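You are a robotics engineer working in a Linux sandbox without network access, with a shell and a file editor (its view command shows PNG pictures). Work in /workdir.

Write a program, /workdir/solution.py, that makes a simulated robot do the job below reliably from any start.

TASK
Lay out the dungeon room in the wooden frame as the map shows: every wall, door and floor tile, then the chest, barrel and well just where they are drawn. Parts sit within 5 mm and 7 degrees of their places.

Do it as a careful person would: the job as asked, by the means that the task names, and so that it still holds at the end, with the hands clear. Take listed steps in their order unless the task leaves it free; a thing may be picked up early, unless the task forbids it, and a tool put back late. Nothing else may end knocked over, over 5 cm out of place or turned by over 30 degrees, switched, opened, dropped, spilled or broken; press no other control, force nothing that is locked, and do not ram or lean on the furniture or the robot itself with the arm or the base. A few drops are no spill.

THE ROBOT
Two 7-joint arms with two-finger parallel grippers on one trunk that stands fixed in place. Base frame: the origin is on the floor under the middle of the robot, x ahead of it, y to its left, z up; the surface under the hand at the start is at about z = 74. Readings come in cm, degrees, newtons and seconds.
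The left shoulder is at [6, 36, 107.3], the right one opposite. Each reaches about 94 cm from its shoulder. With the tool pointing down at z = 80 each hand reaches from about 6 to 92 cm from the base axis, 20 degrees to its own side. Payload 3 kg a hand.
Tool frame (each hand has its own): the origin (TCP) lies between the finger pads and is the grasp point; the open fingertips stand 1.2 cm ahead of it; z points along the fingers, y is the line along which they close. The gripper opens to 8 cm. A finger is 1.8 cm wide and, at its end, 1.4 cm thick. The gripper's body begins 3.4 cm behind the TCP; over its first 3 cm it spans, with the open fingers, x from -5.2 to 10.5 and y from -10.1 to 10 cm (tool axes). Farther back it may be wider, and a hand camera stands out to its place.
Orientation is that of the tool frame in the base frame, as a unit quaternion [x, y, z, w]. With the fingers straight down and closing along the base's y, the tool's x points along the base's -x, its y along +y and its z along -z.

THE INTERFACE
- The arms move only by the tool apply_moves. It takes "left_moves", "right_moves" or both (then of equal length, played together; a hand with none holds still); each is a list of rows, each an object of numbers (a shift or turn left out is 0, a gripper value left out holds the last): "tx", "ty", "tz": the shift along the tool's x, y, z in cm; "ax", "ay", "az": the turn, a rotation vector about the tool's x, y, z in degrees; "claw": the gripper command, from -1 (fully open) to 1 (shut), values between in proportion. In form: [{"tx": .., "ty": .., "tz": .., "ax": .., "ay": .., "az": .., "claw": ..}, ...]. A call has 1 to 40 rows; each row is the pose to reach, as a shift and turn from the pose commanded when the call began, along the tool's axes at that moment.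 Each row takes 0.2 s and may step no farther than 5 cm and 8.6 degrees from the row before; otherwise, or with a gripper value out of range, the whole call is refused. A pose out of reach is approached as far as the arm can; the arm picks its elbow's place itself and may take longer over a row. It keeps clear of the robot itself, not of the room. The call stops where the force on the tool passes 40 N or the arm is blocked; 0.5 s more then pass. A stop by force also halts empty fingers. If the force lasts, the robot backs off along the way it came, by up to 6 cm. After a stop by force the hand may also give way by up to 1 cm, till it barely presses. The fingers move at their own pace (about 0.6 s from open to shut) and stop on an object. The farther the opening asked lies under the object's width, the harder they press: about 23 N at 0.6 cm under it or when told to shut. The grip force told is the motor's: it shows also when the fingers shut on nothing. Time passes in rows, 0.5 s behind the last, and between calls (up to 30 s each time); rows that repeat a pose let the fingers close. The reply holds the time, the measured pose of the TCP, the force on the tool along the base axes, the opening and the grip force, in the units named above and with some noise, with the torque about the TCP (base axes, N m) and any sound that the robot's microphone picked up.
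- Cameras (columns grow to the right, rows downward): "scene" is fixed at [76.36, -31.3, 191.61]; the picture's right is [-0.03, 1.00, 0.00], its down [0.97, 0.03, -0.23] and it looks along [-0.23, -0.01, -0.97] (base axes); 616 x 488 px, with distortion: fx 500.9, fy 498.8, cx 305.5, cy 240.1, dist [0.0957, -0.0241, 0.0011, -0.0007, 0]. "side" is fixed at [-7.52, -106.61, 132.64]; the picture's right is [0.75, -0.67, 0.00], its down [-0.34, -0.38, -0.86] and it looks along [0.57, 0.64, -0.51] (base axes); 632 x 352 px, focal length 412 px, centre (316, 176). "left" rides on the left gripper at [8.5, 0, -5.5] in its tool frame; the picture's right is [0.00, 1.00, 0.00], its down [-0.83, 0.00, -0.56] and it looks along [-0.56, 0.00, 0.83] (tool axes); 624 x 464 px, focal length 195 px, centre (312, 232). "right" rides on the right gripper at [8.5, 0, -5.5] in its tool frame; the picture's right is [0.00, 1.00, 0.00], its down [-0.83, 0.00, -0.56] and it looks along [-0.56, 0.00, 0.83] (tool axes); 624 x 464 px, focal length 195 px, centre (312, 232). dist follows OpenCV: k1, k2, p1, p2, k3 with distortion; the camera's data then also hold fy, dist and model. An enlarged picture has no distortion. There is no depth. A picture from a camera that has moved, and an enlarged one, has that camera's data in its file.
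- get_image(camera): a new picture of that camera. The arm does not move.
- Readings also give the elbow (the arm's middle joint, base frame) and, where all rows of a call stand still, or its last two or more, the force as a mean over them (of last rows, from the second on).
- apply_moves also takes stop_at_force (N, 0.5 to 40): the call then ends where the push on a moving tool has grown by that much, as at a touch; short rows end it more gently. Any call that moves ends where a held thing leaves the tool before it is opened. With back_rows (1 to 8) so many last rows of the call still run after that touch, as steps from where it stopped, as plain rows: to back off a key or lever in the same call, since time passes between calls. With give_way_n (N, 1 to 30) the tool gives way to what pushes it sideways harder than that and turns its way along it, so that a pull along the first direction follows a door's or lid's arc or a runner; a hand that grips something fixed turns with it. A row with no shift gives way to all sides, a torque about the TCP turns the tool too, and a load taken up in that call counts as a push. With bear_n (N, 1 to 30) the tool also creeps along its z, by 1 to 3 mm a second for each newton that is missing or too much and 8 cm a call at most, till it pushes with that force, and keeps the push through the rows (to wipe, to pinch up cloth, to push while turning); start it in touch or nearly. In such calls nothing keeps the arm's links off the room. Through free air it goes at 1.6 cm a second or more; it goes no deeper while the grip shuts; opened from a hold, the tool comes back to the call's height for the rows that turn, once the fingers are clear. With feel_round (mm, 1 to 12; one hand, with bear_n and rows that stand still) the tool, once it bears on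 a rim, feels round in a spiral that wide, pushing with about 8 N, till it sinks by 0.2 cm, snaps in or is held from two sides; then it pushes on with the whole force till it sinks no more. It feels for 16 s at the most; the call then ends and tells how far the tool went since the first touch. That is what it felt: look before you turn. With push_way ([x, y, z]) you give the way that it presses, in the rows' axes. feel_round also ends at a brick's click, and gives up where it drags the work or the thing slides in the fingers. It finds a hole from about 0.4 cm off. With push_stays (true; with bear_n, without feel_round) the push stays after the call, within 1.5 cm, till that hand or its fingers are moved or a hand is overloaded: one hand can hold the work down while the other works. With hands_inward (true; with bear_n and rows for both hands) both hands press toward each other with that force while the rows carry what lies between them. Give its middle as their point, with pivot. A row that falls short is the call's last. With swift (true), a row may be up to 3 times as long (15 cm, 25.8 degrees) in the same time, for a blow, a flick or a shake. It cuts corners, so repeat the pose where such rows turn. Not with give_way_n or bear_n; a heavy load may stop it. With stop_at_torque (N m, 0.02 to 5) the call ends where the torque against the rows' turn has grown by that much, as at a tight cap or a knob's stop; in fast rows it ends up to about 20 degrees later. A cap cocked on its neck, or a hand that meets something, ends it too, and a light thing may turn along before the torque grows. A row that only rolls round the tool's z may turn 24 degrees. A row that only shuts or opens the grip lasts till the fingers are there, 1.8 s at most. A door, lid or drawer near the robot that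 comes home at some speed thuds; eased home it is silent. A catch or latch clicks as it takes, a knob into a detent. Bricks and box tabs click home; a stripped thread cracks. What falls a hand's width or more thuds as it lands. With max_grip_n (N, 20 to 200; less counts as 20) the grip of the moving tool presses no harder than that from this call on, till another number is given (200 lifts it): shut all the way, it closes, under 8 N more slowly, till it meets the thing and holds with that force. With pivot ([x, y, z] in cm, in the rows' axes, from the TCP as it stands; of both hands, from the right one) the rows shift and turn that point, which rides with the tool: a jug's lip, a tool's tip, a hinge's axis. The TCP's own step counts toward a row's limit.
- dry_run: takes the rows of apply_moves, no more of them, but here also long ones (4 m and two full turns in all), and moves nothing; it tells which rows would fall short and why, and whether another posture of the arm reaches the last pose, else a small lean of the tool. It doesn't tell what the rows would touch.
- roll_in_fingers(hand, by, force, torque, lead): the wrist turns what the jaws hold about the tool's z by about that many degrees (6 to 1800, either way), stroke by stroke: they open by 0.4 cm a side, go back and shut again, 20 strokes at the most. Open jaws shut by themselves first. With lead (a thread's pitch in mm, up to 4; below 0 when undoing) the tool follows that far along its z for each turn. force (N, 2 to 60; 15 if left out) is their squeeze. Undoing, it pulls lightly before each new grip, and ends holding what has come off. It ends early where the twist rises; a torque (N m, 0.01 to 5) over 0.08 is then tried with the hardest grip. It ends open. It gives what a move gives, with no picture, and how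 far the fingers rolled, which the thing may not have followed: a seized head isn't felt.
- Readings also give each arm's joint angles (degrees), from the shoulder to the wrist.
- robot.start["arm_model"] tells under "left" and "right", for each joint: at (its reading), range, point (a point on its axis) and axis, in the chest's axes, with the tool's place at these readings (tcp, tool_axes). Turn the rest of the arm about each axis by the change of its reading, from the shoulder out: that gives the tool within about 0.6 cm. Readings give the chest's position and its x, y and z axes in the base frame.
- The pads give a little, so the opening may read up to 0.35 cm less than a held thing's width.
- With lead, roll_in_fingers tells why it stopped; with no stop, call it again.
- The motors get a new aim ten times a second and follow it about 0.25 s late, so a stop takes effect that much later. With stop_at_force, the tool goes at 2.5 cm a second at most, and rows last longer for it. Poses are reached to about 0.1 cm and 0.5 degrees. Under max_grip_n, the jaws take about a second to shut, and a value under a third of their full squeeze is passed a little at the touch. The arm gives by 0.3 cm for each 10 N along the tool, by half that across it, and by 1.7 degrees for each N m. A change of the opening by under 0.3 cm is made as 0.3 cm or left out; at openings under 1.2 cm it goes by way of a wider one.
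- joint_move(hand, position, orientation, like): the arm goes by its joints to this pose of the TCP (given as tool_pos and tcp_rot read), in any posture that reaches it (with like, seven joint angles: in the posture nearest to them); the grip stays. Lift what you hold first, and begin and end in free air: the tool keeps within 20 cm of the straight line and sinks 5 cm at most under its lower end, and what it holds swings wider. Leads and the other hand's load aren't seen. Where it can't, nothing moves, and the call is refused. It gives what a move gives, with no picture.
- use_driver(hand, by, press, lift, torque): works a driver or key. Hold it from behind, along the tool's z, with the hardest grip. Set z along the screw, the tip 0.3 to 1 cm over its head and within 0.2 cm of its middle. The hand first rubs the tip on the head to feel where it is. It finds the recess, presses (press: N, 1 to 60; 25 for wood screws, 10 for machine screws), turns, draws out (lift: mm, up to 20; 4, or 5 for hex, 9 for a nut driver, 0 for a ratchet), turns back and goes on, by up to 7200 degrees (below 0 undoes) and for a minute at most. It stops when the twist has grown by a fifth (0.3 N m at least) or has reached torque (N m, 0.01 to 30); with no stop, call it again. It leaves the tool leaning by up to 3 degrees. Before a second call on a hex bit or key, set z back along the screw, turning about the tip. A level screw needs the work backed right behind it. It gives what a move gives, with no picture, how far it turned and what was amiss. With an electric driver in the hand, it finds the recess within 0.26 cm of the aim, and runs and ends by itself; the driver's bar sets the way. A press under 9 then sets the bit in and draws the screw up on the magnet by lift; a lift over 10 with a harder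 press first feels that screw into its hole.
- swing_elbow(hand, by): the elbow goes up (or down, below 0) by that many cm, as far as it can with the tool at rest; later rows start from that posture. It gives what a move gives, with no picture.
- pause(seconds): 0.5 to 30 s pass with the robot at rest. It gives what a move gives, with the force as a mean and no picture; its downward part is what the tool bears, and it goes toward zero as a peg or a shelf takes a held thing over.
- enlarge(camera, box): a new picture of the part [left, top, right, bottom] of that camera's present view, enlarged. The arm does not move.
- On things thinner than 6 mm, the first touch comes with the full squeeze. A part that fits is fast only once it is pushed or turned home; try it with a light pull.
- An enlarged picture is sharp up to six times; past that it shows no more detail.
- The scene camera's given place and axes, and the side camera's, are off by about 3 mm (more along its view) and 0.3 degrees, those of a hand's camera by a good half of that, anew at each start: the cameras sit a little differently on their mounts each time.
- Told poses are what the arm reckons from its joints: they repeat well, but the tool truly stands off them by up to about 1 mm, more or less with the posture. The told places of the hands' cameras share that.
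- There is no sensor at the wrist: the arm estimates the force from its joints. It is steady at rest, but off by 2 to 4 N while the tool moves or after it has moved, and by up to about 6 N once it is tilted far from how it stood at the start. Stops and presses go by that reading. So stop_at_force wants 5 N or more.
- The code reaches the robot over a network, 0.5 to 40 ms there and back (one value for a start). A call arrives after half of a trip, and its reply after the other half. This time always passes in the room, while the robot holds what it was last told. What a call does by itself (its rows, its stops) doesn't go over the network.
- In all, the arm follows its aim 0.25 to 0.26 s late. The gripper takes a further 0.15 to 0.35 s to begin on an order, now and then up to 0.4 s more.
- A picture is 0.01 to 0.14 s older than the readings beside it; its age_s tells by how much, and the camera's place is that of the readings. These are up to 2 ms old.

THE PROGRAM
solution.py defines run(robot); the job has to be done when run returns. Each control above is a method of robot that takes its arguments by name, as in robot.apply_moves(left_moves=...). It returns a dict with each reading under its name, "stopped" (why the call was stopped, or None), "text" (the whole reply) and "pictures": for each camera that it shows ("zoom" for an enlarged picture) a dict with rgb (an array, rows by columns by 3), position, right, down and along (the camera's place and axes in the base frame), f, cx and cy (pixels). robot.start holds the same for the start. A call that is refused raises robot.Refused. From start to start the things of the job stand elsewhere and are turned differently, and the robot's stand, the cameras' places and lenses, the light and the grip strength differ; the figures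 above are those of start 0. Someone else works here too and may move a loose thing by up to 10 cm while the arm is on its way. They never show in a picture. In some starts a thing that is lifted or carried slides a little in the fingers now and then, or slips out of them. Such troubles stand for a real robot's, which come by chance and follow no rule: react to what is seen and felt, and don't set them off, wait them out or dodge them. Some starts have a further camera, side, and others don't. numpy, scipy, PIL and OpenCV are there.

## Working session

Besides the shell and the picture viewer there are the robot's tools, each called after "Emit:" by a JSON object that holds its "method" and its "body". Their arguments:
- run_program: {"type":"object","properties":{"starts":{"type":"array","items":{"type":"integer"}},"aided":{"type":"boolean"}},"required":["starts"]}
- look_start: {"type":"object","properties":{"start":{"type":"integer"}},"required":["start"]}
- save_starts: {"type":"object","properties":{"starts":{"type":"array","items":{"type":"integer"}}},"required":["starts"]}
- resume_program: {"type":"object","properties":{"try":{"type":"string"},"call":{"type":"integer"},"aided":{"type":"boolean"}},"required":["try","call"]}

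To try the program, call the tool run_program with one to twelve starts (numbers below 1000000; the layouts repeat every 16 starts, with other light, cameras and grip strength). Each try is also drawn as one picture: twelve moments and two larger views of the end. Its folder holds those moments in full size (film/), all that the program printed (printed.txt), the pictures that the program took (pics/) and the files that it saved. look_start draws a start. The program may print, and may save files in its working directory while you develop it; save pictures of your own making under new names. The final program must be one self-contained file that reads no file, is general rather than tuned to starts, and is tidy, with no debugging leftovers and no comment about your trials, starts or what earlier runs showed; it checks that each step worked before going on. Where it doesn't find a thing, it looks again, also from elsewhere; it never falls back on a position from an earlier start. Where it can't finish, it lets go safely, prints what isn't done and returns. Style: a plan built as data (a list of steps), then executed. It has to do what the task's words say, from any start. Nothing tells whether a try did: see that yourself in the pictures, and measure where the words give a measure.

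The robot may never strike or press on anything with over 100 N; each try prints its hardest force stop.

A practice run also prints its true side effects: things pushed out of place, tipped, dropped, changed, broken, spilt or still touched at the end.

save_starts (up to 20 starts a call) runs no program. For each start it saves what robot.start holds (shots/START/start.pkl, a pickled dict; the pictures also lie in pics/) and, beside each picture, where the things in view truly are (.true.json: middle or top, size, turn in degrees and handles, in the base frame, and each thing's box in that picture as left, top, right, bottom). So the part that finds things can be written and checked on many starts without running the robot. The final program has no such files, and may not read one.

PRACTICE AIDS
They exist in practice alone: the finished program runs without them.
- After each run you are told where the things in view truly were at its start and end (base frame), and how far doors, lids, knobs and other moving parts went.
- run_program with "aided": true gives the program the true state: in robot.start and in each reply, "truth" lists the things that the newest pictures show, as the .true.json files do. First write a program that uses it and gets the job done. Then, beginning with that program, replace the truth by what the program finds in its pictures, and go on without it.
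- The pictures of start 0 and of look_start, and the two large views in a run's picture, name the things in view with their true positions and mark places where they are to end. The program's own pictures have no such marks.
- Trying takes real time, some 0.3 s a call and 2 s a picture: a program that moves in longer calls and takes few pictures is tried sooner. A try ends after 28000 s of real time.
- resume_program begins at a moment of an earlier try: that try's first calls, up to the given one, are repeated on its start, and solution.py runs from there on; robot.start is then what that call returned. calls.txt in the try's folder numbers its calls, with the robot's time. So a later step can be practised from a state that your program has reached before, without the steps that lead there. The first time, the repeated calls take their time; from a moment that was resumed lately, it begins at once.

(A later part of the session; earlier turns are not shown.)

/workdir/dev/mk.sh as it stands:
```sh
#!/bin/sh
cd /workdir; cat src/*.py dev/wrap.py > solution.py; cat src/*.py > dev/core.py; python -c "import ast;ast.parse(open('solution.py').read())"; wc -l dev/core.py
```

View /workdir/dev/o.png

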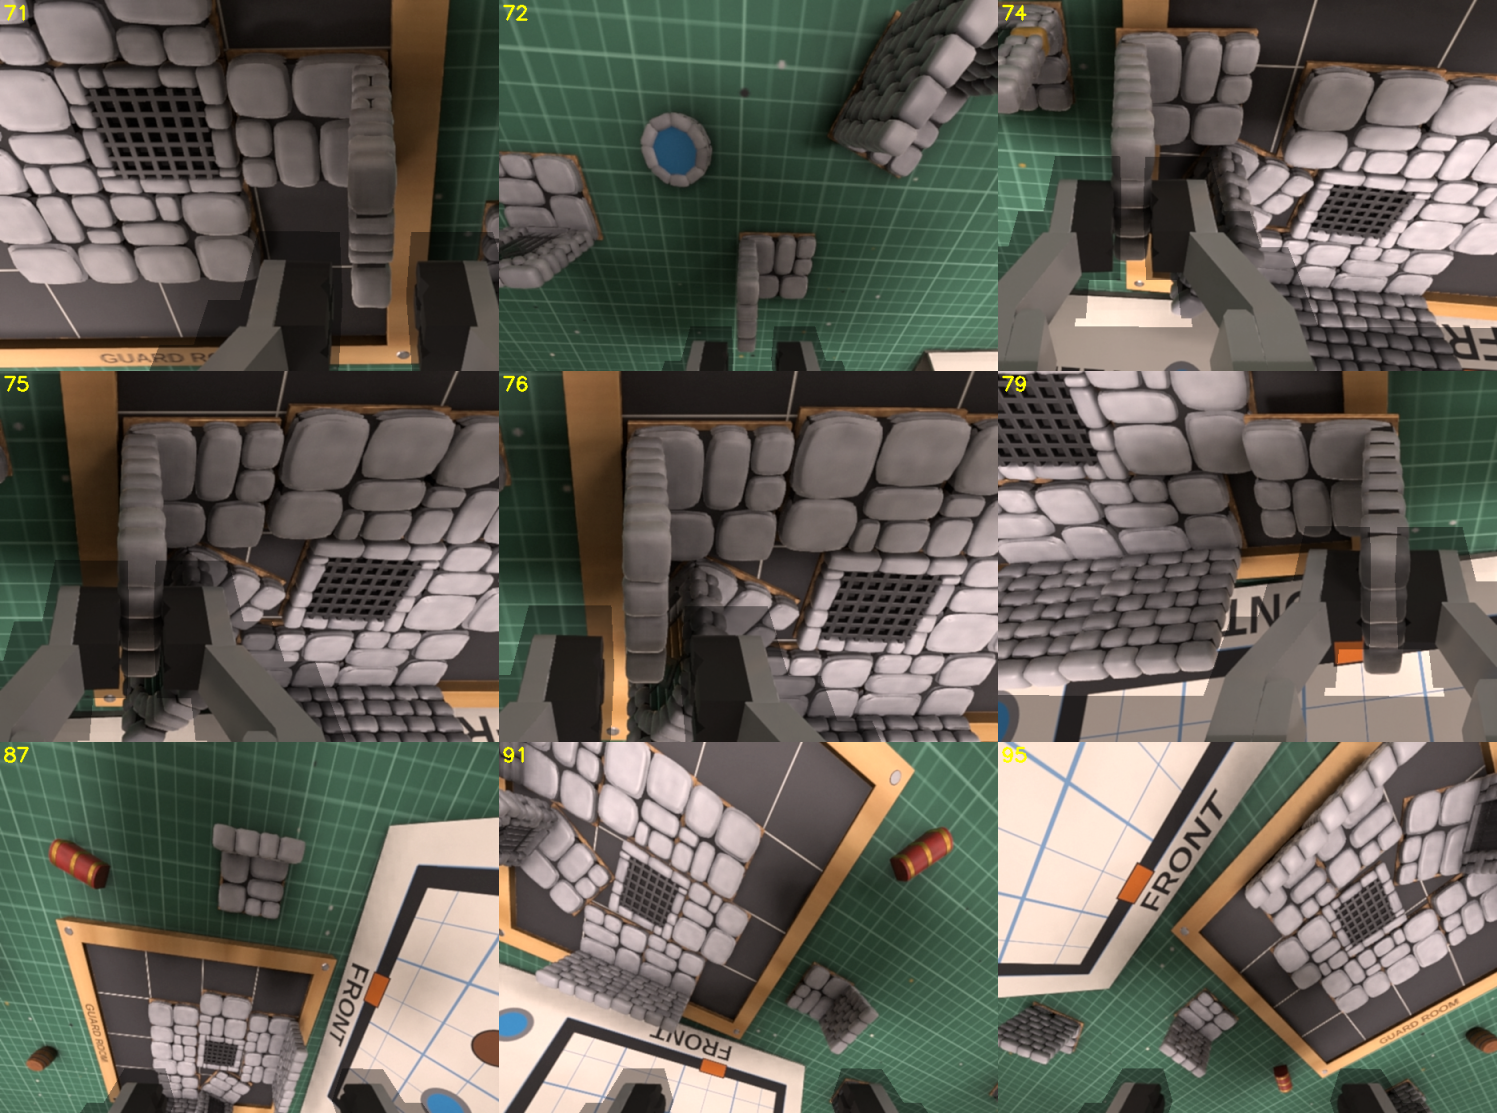

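```bash
cd /workdir && cat src/g_stereo.py src/g_skin.py src/d_view.py
```

```text
# ---------------------------------------------------------------------------- finding a lost piece

def grain(view):
    """The picture's fine texture at an even contrast; nan behind the hand."""
    grey = view.logs.mean(0)
    detail = grey - blurred(grey, 3.0)
    return np.where(view.clear > 0, detail / np.sqrt(blurred(detail ** 2, 3.0) + 0.02 ** 2), np.nan)


def heights_seen(views, table):
    """For each pixel of the first view, the height at which the others show the same; else nan."""
    first, *others = views
    grains = [grain(view) for view in views]
    quad = np.float32(lattice((0, first.size[0]), (0, first.size[1] / 2)))
    levels = table + np.arange(-0.45, 9.5, 0.15)
    costs = []
    for level in levels:
        unlike = []
        for view, texture in zip(others, grains[1:]):
            warp = cv2.getPerspectiveTransform(quad, np.float32(view.project(first.on_level(quad, level))))
            warped = cv2.warpPerspective(texture, warp, tuple(first.size.tolist()), borderValue=np.nan,
                                         flags=cv2.INTER_LINEAR | cv2.WARP_INVERSE_MAP)
            unlike.append(blurred(np.fmin((warped - grains[0]) ** 2, 2.0), 2.2)[::2, ::2])
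        costs.append(sum(unlike) - np.max(unlike, axis=0))       # one view may be blocked
    costs = np.array(costs)
    best = costs[1:-1].argmin(0) + 1
    below, least, above = (np.take_along_axis(costs, best[None] + k, 0)[0] for k in (-1, 0, 1))
    rival = np.where(np.abs(np.arange(len(levels))[:, None, None] - best) > 4, costs, np.inf).min(0)
    heights = levels[best] + 0.075 * (below - above) / np.maximum(below - 2 * least + above, 1e-6)
    sure = (least < 0.6) & (least < 0.62 * rival - 0.02) & (least <= np.minimum(below, above))
    return np.where(sure, heights, np.nan).astype(np.float32)


FACING = 0.6     # points are matched to faces that are near them and turned to the camera


@lru_cache
def face_tree(form):
    points, normals = form.faces
    return KDTree(np.hstack([points, FACING * normals]))


class Relief:
    """What sets of pictures from nearby places show: points on things, and free space before them."""

    def __init__(self, table):
        self.table, self.views, self.heights = table, [], []
        self.points, self.sights = np.empty((0, 3)), np.empty((0, 3))

    def add(self, views):
        view, heights = views[0], heights_seen(views, self.table)
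        heights[((view.evidence < 0) & (view.clear > 0))[::2, ::2]] = self.table
        self.views.append(view)
        self.heights.append(heights)
        high = (heights > self.table + 0.35).astype(np.uint8)
        pixels = np.argwhere(high & (cv2.boxFilter(high, -1, (3, 3), normalize=False) > 4))
        points = view.on_level(2.0 * pixels[:, ::-1], heights[tuple(pixels.T)][:, None])
        points = np.vstack([self.points, points[length(points - view.place) < 38]])
        sights = np.vstack([self.sights, unit(view.place - points[len(self.points):])])
        keep = np.unique(np.round(points / GRAIN), axis=0, return_index=True)[1]
        self.points, self.sights = points[keep], sights[keep]

    def heaps(self, size, bodies, place, count):
        """The densest heaps of points near the place that lie on none of the bodies."""
        free = length((self.points - place)[:, :2]) < 24
        for body in bodies:
            free &= body.gaps_to(self.points) > (1.5 if body.form is MAP else 0.35)
        free = np.flatnonzero(free)
        for _ in range(count):
            if len(free) < 20:
                break
            points = self.points[free]
            crowds = KDTree(points).query_ball_point(points[::3], 1.5, return_length=True)
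            middle = points[3 * crowds.argmax()]
            for _ in range(3):
                inside = length((points - middle)[:, :2]) < size
                middle = np.percentile(points[inside], (3, 97), axis=0).mean(0)
            yield free[inside]
            free = free[~inside]

    def seen_through(self, body):
        """How many points of the body's surface lie where the views show free space."""
        points, normals = body.form.faces
        points = carried(body.pose, points - 0.35 * normals)
        through = [sample(heights, view.project(points) / 2, np.nan) < points[:, 2] - 0.45
                   for view, heights in zip(self.views, self.heights)]
        return np.any(through, axis=0).sum()

    def contradicts(self, body):
        return self.seen_through(body) > 0.08 * len(body.form.faces[0])

    def aligned(self, body, chosen, reaches):
        """The body moved so that its surface lies on the chosen points."""
        points, normals = body.form.faces
        tree, pose = face_tree(body.form), body.pose
        for reach in reaches:
            local = carried(inverse(pose), self.points[chosen])
            nearest = tree.query(np.hstack([local, FACING * self.sights[chosen] @ pose[:3, :3]]))[1]
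            offsets = local - points[nearest]
            weights = 1 / (1 + (length(offsets) / reach) ** 2)
            rows, sides = [], []
            for weight, normal in [(1.0, normals[nearest])] + [(0.25, axis) for axis in np.eye(3)]:
                normal = weight * weights[:, None] * normal
                rows.append(np.hstack([normal, np.cross(local, normal)]))
                sides.append((offsets * normal).sum(1))
            step = np.linalg.lstsq(np.vstack(rows), np.concatenate(sides), rcond=1e-3)[0]
            pose = pose @ shifted(*step[:3], np.degrees(step[3:]))
        return Body(body.form, pose, body.kind)

    def merit(self, body, chosen, others):
        """The number of chosen points that the body accounts for, less what speaks against it."""
        fits = np.exp(-(body.form.gaps(carried(inverse(body.pose), self.points[chosen])) / 0.2) ** 2)
        inner = carried(body.pose, body.form.probes)
        sunk = (inner[:, 2] < self.table) | np.any([other.gaps_to(inner) < 0 for other in others], 0)
        return fits.sum() - self.seen_through(body) - sunk.mean() * len(body.form.faces[0])

    def guesses(self, piece, others, place):
        """Poses, any way up, in which the piece accounts for a heap; each with that heap."""
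        rough = []
        for heap in self.heaps(0.8 * piece.form.reach + 0.7, others, place, 3):
            low, high = np.percentile(self.points[heap], (3, 97), axis=0)
            for rest, yaw in itertools.product(piece.form.rests, range(0, 360, 30)):
                guess = Body(piece.form, upright(yaw=yaw) @ rest, piece.kind)
                shift = (low + high - guess.edges.min(0) - guess.edges.max(0)) / 2
                guess.pose = shifted(*shift[:2], high[2] - guess.edges[:, 2].max()) @ guess.pose
                guess = self.aligned(guess, heap[::len(heap) // 200 + 1], (2, 2, 1, 1, 0.5, 0.5))
                rough.append((self.merit(guess, heap, others), guess, heap))
        return [(self.aligned(guess, heap, [0.5] * 4 + [0.25] * 8), heap)
                for _, guess, heap in sorted(rough, key=first_item)[-12:]]

    def right_way_up(self, piece):
        """The piece's pose, turned over if it is much alike at both ends and the colours say so."""
        if piece.form not in (FLAT, WELL):
            return piece.pose
        top, votes = piece.form.bounds[1, 2], 0.1 * piece.pose[2, 2]
        for view, (z, side) in itertools.product(self.views, ((top - 0.1, 1), (0.0, -1))):
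            patch = carried(piece.pose, lattice(spaced(-0.4, 0.4, 0.2), spaced(-0.4, 0.4, 0.2), [z]))
            pixels = view.project(patch)
            facing = side * unit(view.place - patch[0]) @ piece.pose[:3, 2]
            if facing > 0.3 and sample(view.clear, pixels).min() > 0.9:
                warmth = np.median(sample(view.logs[0] - view.logs[2], pixels))
                water_or_stone = warmth < (-0.45 if piece.form is WELL else 0.3)
                votes += side * facing * (1 if water_or_stone else -1)
        return piece.pose if votes > 0 else piece.pose @ about((0, 0, top / 2), shifted(turn=(180, 0, 0)))


# ---------------------------------------------------------------------------- following a piece

def first_hits(piece, origin, rays):
    """Where rays from one point first meet the piece, in its own axes; nan where they miss."""
    origin, rays = carried(inverse(piece.pose), origin), rays @ piece.pose[:3, :3]
    nearest = np.full(len(rays), np.nan)
    for planes in piece.form.planes:
        slopes = rays @ planes[:, :3].T
        reach = -(planes[:, :3] @ origin + planes[:, 3]) / np.where(slopes == 0, 1e-9, slopes)
        entry = np.where(slopes < 0, reach, -np.inf).max(1)
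        leave = np.where(slopes >= 0, reach, np.inf).min(1)
        nearest = np.fmin(nearest, np.where(entry < leave, entry, np.nan))
    return origin + nearest[:, None] * rays


class Skin:
    """The look of a piece, from a picture in which its pose is known, to find it again by."""

    COARSE, FINE = 0.14, 0.05       # the sizes of the detail that is compared
    ALIKE = 0.2
    # The motions to try, in the hand's axes, and which part of them seldom happens.
    IN_FINGERS = lattice(spaced(-1.4, 1.4, 0.2), [0], spaced(-0.8, 1.8, 0.2),
                         [0], spaced(-30, 30, 3), [0]), 0
    LET_GO = lattice(spaced(-0.6, 0.6, 0.2), spaced(-0.6, 0.6, 0.2), spaced(-0.4, 0.8, 0.4),
                     [0], [0], spaced(-8, 8, 4)), 2
    SLID = lattice(spaced(-0.8, 0.8, 0.2), spaced(-0.8, 0.8, 0.2), [0], [0], [0], spaced(-8, 8, 4)), 2

    def __init__(self, view, piece):
        self.scale = view.scale(piece.place)
        mask = cv2.erode(view.cover(piece.solids), disc(0.08 * self.scale)) * view.clear
        pixels = np.argwhere(mask > 0)[:, ::-1].astype(float)
        pixels = np.random.default_rng(0).permutation(pixels)[:2500]
        points = first_hits(piece, view.place, view.rays(pixels))
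        looks = [sample(self.features(view, piece, size), pixels) for size in (self.COARSE, self.FINE)]
        valid = np.isfinite(np.hstack([points, *looks])).all(1)
        self.points = points[valid]
        self.looks = {self.COARSE: looks[0][valid], self.FINE: looks[1][valid]}

    @staticmethod
    def features(view, piece, size):
        """Local contrast and colour, which change little with the light; nan behind the hand."""
        red, green, blue = view.logs
        sigma = size * view.scale(piece.place)
        grey = (red + green + blue) / 3
        layers = [grey - blurred(grey, 2.5 * sigma + 3), 0.6 * (red - green), 0.6 * (blue - green)]
        features = blurred(np.dstack(layers), sigma)
        features[view.clear == 0] = np.nan
        return features

    def find(self, view, piece, motions, seldom):
        """The piece's pose among these motions in the hand's axes, and how alike it looks there."""
        def posed(motion):
            return view.hand @ shifted(*motion[:3], motion[3:]) @ inverse(view.hand) @ piece.pose

        def errors(poses, size, count):
            points = np.array([carried(pose, self.points[:count]) for pose in poses])
            return sample(features[size], view.project(points), np.nan) - self.looks[size][:count]

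        def unlikeness(poses, size, count):
            squares = np.minimum((errors(poses, size, count) ** 2).sum(-1) / spreads[size], 3.0)
            return np.nan_to_num(squares, nan=1.2).mean(-1)

        def refined(motion, free):
            steps = np.diag([0.03, 0.03, 0.03, 0.5, 0.5, 0.5])[free]
            for size, count in [(self.COARSE, 800)] * 6 + [(self.FINE, 2500)] * 6:
                probes = np.vstack([np.zeros(6), steps, -steps])
                here, *around = errors([posed(motion + probe) for probe in probes], size, count)
                slopes = np.subtract(*np.split(np.array(around), 2)) / 2
                valid = np.isfinite(slopes.sum(0) + here).all(-1)
                weights = 1 / np.sqrt(1 + 4 * (here[valid] ** 2).sum(-1, keepdims=True) / spreads[size])
                slopes = (slopes[:, valid] * weights).reshape(len(steps), -1)
                normal = slopes @ slopes.T
                change = np.linalg.solve(normal + (1e-3 * normal.trace() + 1e-9) * np.eye(len(steps)),
                                         slopes @ (here[valid] * weights).ravel())
                motion = motion - np.clip(change, -6, 6) @ steps
            return motion

        spreads = {size: looks[:, 0].var() + 1e-3 for size, looks in self.looks.items()}
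        features = {size: self.features(view, piece, size) for size in self.looks}
        rough = unlikeness([posed(motion) for motion in motions], self.COARSE, 300)
        free, usual = np.ptp(motions, axis=0) > 0, np.abs(motions[:, seldom]) < 1e-6
        found = [refined(motion, free & (np.arange(6) != seldom))
                 for motion in (np.zeros(6), motions[usual][rough[usual].argmin()])]
        found += [refined(motion, free) for motion in motions[np.argsort(rough)[:2]]]
        scores = unlikeness([posed(motion) for motion in found], self.FINE, 2500)
        best = np.argmin(scores + [0.01 * length(motion[:3]) + 0.25 * min(abs(motion[seldom]), 0.4)
                                   for motion in found])
        return posed(found[best]), 1 - scores[best] / 1.5

# ---------------------------------------------------------------------------- pictures

def sample(layer, pixels, outside=0.0):
    """The layer's values at pixel positions of any shape."""
    flat = np.asarray(pixels, np.float32).reshape(-1, 2)
    padded = np.zeros((-(-max(len(flat), 1) // 1024) * 1024, 2), np.float32)
    padded[:len(flat)] = np.clip(flat, -1e4, 1e4)
    values = cv2.remap(layer, padded.reshape(-1, 1024, 2), None, cv2.INTER_LINEAR,
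                       borderValue=(outside,) * 3)
    values = values.reshape(-1, *layer.shape[2:])[:len(flat)]
    return values.reshape(np.shape(pixels)[:-1] + layer.shape[2:])


def blurred(layer, sigma):
    return cv2.GaussianBlur(layer, (0, 0), sigma)


def disc(radius):
    return cv2.getStructuringElement(cv2.MORPH_ELLIPSE, (2 * int(radius) + 1,) * 2)


def blobs(mask, least_area):
    """The connected parts of a mask, largest first."""
    count, labels, stats, _ = cv2.connectedComponentsWithStats(mask.astype(np.uint8))
    order = sorted(range(1, count), key=lambda label: -stats[label, 4])
    return [labels == label for label in order if stats[label, 4] >= least_area]


def camera_pose(picture):
    pose = np.eye(4)
    pose[:3] = np.column_stack([picture[key] for key in ("right", "down", "along", "position")])
    return pose


class View:
    """A picture of the hand camera, with the geometry to measure in it."""

    def __init__(self, picture, eye, opening):
        self.rgb = np.asarray(picture["rgb"], np.float32)
        self.size = np.array(self.rgb.shape[1::-1])
        self.focal = picture["f"]
        self.centre = np.array([picture["cx"], picture["cy"]]) - 0.5
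        self.told = camera_pose(picture)
        self.hand = self.told @ inverse(eye.mount)
        self.pose = self.told @ eye.correction
        self.opening = opening

    @property
    def place(self):
        return self.pose[:3, 3]

    def depth(self, points):
        return (points - self.place) @ self.pose[:3, 2]

    def project(self, points):
        local = (points - self.place) @ self.pose[:3, :3]
        return self.focal * local[..., :2] / np.maximum(local[..., 2:], 0.2) + self.centre

    def rays(self, pixels):
        return np.insert((pixels - self.centre) / self.focal, 2, 1.0, axis=-1) @ self.pose[:3, :3].T

    def on_level(self, pixels, z):
        rays = self.rays(pixels)
        return self.place + rays * ((z - self.place[2]) / np.minimum(rays[..., 2:], -0.02))

    def scale(self, point):
        """Pixels per cm at this point."""
        return self.focal / max(self.depth(point), 1.0)

    def shows(self, point):
        return self.depth(point) > 3 and (np.abs(self.project(point) / self.size - 0.5) < 0.52).all()

    def cover(self, solids):
        """The mask of the pixels on which these convex bodies lie."""
        mask = np.zeros(self.rgb.shape[:2], np.uint8)
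        for solid in solids:
            if (self.depth(solid) > 0.2).any():
                hull = cv2.convexHull(self.project(solid).astype(np.float32))
                cv2.fillConvexPoly(mask, np.round(hull * 16).astype(np.int32), 1, shift=4)
        return mask

    @cached_property
    def clear(self):
        """1 where the hand does not hide the scene."""
        parts = finger_boxes(self.opening) + [box((-2.1, 2.1), (-10.2, 10.2), (-7.0, -3.4))]
        hidden = self.cover([carried(self.hand, corners(grown(part, 0.15))) for part in parts])
        return 1 - hidden.astype(np.float32)

    @cached_property
    def logs(self):
        return np.log(blurred(self.rgb, 0.8) + 6).transpose(2, 0, 1).copy()

    @cached_property
    def solid(self):
        """0 on the green mat and 1 on anything else, with soft edges."""
        red, green, blue = self.logs
        greenness = green - (red + blue) / 2
        likely = (greenness > 0.15) & (green - red > 0.22)
        level = np.median(greenness[likely]) if likely.mean() > 0.05 else 0.29
        margin = np.minimum.reduce([greenness - level + 0.14, 0.7 * (green - red - 0.14),
                                    green - blue + 0.02])
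        solid = np.clip(0.5 - margin / 0.2, 0, 1).astype(np.float32)
        count, labels, stats, _ = cv2.connectedComponentsWithStats((solid < 0.5).astype(np.uint8),
                                                                   connectivity=4)
        # Doors are dark green, so dark green islands count as solid.
        shade = np.bincount(labels.ravel(), green.ravel(), count) / np.maximum(stats[:, 4], 1)
        small = stats[:, 4] < 0.06 * solid.size
        islands = (small & (shade < np.log(50))) | (stats[:, 4] < 25)
        islands[0] = False
        solid[cv2.dilate(islands[labels].astype(np.uint8), disc(1)) > 0] = 1
        return solid

    @cached_property
    def evidence(self):
        """1 well inside a thing, -3 well out on the mat and 0 along the edges between."""
        solid = np.uint8(self.solid > 0.5)
        return cv2.erode(solid, disc(1)) - 3.0 * cv2.erode(1 - solid, disc(2)).astype(np.float32)

    @cached_property
    def over_mat(self):
        """1 within the outline of the mat."""
        mask = np.zeros(self.solid.shape, np.uint8)
        mat = cv2.morphologyEx((self.solid < 0.2).astype(np.uint8), cv2.MORPH_OPEN, disc(4))
        parts = blobs(mat, 0.01 * mat.size)
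        if parts:
            cv2.fillConvexPoly(mask, cv2.convexHull(cv2.findNonZero(np.uint8(sum(parts)))), 1)
        return cv2.erode(mask, disc(2))

    def across(self, layer, pixels, normals, reach):
        """Profiles of a layer through the pixels, along their normals, in half pixels."""
        steps = np.arange(-np.ceil(reach), np.ceil(reach) + 0.1, 0.5)
        return steps, sample(layer, pixels[:, None] + steps[:, None] * normals[:, None], np.nan)


class Eye:
    """The camera on a hand. Its told pose is a little off; correction makes up for that."""

    def __init__(self, robot, arm):
        self.robot, self.arm = robot, arm
        self.whole = robot.start["pictures"][arm.hand]
        self.mount = inverse(arm.pose) @ camera_pose(self.whole)
        self.correction = np.eye(4)

    def look(self, points=None):
        """A picture, enlarged to the given points or to all that lies beyond the fingers."""
        size = np.array(self.whole["rgb"].shape[1::-1])
        if points is None:
            low, high = size * (0.165, 0.0), size * (0.835, 0.67)
        else:
            local = carried(inverse(self.arm.pose @ self.mount), points)
            pixels = self.whole["f"] * local[:, :2] / np.maximum(local[:, 2:], 0.2)
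            pixels += self.whole["cx"], self.whole["cy"]
            half = size / 2 * np.clip((np.ptp(pixels, axis=0) / size).max(), 1 / 6, 1)
            middle = np.clip((pixels.min(0) + pixels.max(0)) / 2, half, size - half)
            low, high = middle - half, middle + half
        bounds = np.round(np.r_[low, high]).astype(int).tolist()
        reply = self.robot.enlarge(camera=self.arm.hand, box=bounds)
        view = View(reply["pictures"]["zoom"], self, self.arm.opening)
        self.arm.agree_with(view.hand)
        return view
```

```bash
cd /workdir && cat dev/data.py dev/resume.py dev/lib.py | head -150; ls dev; sed -n 1,400p runs/033_start104/calls.txt | sed -n 175,200p | cut -c1-200
```

```text
import sys,glob,pickle,types
sys.path.insert(0,'/workdir/dev')
import numpy as np
np.set_printoptions(suppress=True,linewidth=200)
import lib
from stats2 import truth
src=''.join(open(f).read() for f in sorted(glob.glob('/workdir/src/*.py')))
open('/workdir/dev/core.py','w').write(src)
from core import *
def load(path):
    d=pickle.load(open(path+'/log.pkl','rb'))
    eye=types.SimpleNamespace(mount=d['mount'],correction=d['correction'])
    V={}
    for l in d['log']: V.setdefault(l['tag'],[]).append(View(l['pic'],eye,l['opening']))
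    return d,V
RUNS={int(p.split('start')[-1]):p for p in sorted(glob.glob('/workdir/runs/00[56]_*'))}
KIND={'flagstone tile':'flagstone','iron grate tile':'grate','straight wall tile':'wall','door wall tile':'door','blind corner tile':'corner','double door corner tile':'door corner'}
def run_log(path):
    d=pickle.load(open(path+'/log.pkl','rb'))
    eye=types.SimpleNamespace(mount=d['mount'],correction=d['correction'])
    pics={l['n']:l for l in d['log'] if l['tag']=='view'}
    def view(n):
        p=dict(pics[n]['pic']); p['rgb']=cv2.imdecode(p['rgb'],1); v=View(p,eye,pics[n]['opening']); v.n=n; return v
    return d,view
def drawn(v,bodies=(),gain=1.3,cols=((255,255,0),(255,0,255),(0,255,255))):
    im=(v.rgb*gain*(.6+.4*v.clear[...,None])).clip(0,255).astype(np.uint8)
    for k,b in enumerate(bodies): cv2.drawContours(im,cv2.findContours(v.cover(b.solids),1,1)[0],-1,cols[k%len(cols)],1)
    cv2.putText(im,str(getattr(v,'n','')),(4,24),0,.8,(255,255,0),2)
    return im
def B(kind,pose): return Body(FORMS[kind],pose,kind)
import sys,pickle,base64,subprocess,glob
run,k=sys.argv[1],int(sys.argv[2]); run=glob.glob(f'/workdir/runs/{run}*')[0]
calls,clock,blob=pickle.load(open(run+'/log.pkl','rb'))['snaps'][k]
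subprocess.run('/workdir/dev/mk.sh')
with open('/workdir/solution.py','a') as f:
    f.write(f'_RESUME=({calls},{base64.b64encode(blob)!r})\n')
    if sys.argv[3:]: f.write(open(sys.argv[3]).read())
print(run,'call',calls,clock,[l for l in open(run+'/calls.txt') if l.split()[0]==str(calls)])
import json,cv2,numpy as np
class Cam:
        d=json.load(open(path+'.json')); s.d=d
        s.rgb=cv2.imread(path+'.png')[...,::-1].copy()
        s.p=np.array(d['position']); s.R=np.array([d['right'],d['down'],d['along']])
        s.f=d['f']; s.fy=d.get('fy',s.f); s.cx=d['cx']; s.cy=d['cy']; s.dist=d.get('dist')
    def proj(s,X):
        q=(np.asarray(X,float)-s.p)@s.R.T
        x,y=q[...,0]/q[...,2],q[...,1]/q[...,2]
        if s.dist is not None:
            k1,k2,p1,p2,k3=s.dist; r=x*x+y*y; g=1+k1*r+k2*r*r+k3*r**3
            x,y=x*g+2*p1*x*y+p2*(r+2*x*x),y*g+p1*(r+2*y*y)+2*p2*x*y
        return np.stack([s.f*x+s.cx,s.fy*y+s.cy],-1)
    def ray(s,uv):
        uv=np.asarray(uv,float)
        return np.stack([(uv[...,0]-s.cx)/s.f,(uv[...,1]-s.cy)/s.fy,np.ones(uv.shape[:-1])],-1)@s.R
    def back(s,uv,z):
        r=s.ray(uv); return s.p+r*((z-s.p[2])/r[...,2])[...,None]
    def plane(s,o,a,b,w,h,res):
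        u,v=np.meshgrid(np.arange(int(w/res))*res,np.arange(int(h/res))*res)
        X=np.array(o)+u[...,None]*np.array(a)+v[...,None]*np.array(b)
        m=s.proj(X).astype(np.float32)
        return cv2.remap(s.rgb,m[...,0],m[...,1],cv2.INTER_CUBIC)
def tri(obs):
    A=np.zeros((3,3));b=np.zeros(3)
    for c,uv in obs:
        r=c.ray(uv);r/=np.linalg.norm(r);M=np.eye(3)-np.outer(r,r);A+=M;b+=M@c.p
    X=np.linalg.solve(A,b)
    return X,[np.round(c.proj(X)-uv,1) for c,uv in obs]
def save(p,im): cv2.imwrite(p,np.ascontiguousarray(im[...,::-1]) if im.ndim==3 else im)
import pickle
class PC(Cam):
    def __init__(s,d):
        s.d=d; s.rgb=np.asarray(d['rgb']); s.p=np.array(d['position']); s.R=np.array([d['right'],d['down'],d['along']])
        s.f=d['f']; s.fy=d.get('fy',s.f); s.cx=d['cx']; s.cy=d['cy']; s.dist=d.get('dist')
def sheet(ims,cols,sc=1,labels=None):
    ims=[cv2.resize(np.ascontiguousarray(i),None,fx=sc,fy=sc,interpolation=cv2.INTER_AREA if sc<1 else cv2.INTER_CUBIC) for i in ims]
    ims=[np.dstack([i]*3) if i.ndim==2 else i for i in ims]
    H=max(i.shape[0] for i in ims);W=max(i.shape[1] for i in ims)
    M=np.zeros((H*((len(ims)+cols-1)//cols),W*cols,3),np.uint8)
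    for k,i in enumerate(ims):
        y,x=k//cols*H,k%cols*W
        M[y:y+i.shape[0],x:x+i.shape[1]]=i
        if labels is not None: cv2.putText(M,str(labels[k]),(x+4,y+14),0,0.5,(255,255,0),1)
    return M
a.png
a.txt
b.png
b.txt
cache0.pkl
cache10.pkl
cache12.pkl
cache13.pkl
cache14.pkl
cache2.pkl
cache6.pkl
cache8.pkl
cal0.npy
collect.py
core.py
data.py
ed.py
full1.pkl
full10.pkl
full11.pkl
full15.pkl
full3.pkl
full4.pkl
full5.pkl
full7.pkl
full8.pkl
full9.pkl
head.py
hook.py
hookA.py
hookB.py
hookC.py
lib.py
m0.png
m1.png
m2.png
m3.png
mk.sh
mont.py
o.png
reliefs.pkl
resume.py
sheet.py
sim.py
small
small.pkl
stats.py
stats2.py
stress.py
t1.py
t10.py
t11.py
t12.py
t13.py
t14.py
t15.py
t16.py
t17.py
t18.py
t19.py
t2.py
t20.py
t21.py
t22.py
t23.py
t24.py
t25.py
t26.py
t27.py
t28.py
t29.py
t3.py
t30.py
t31.py
t32.py
t33.py
t34.py
t35.py
t36.py
t37.py
t38.py
t39.py
t4.py
t40.py
t41.py
t42.py
t43.py
t44.py
t45.py
t46.py
t47.py
t48.py
t49.py
t5.py
t50.py
t51.py
t52.py
t53.py
t6.py
t7.py
t8.py
t9.py
tile.py
wrap.py
175 315.9 s enlarge
176 321.8 s apply_moves
177 321.8 s enlarge
178 324.0 s apply_moves
179 325.1 s apply_moves
180 325.2 s enlarge
181 325.7 s dry_run
182 332.1 s apply_moves
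183 332.2 s enlarge
184 335.1 s apply_moves
185 336.2 s apply_moves
186 336.2 s enlarge
187 341.4 s apply_moves
188 341.4 s enlarge
189 347.9 s apply_moves
190 347.9 s enlarge
191 349.7 s apply_moves
192 350.9 s apply_moves
193 350.9 s enlarge
194 351.4 s dry_run
195 357.8 s apply_moves
196 357.9 s enlarge
197 360.7 s apply_moves
198 361.8 s apply_moves
199 361.9 s enlarge
200 368.4 s apply_moves
```

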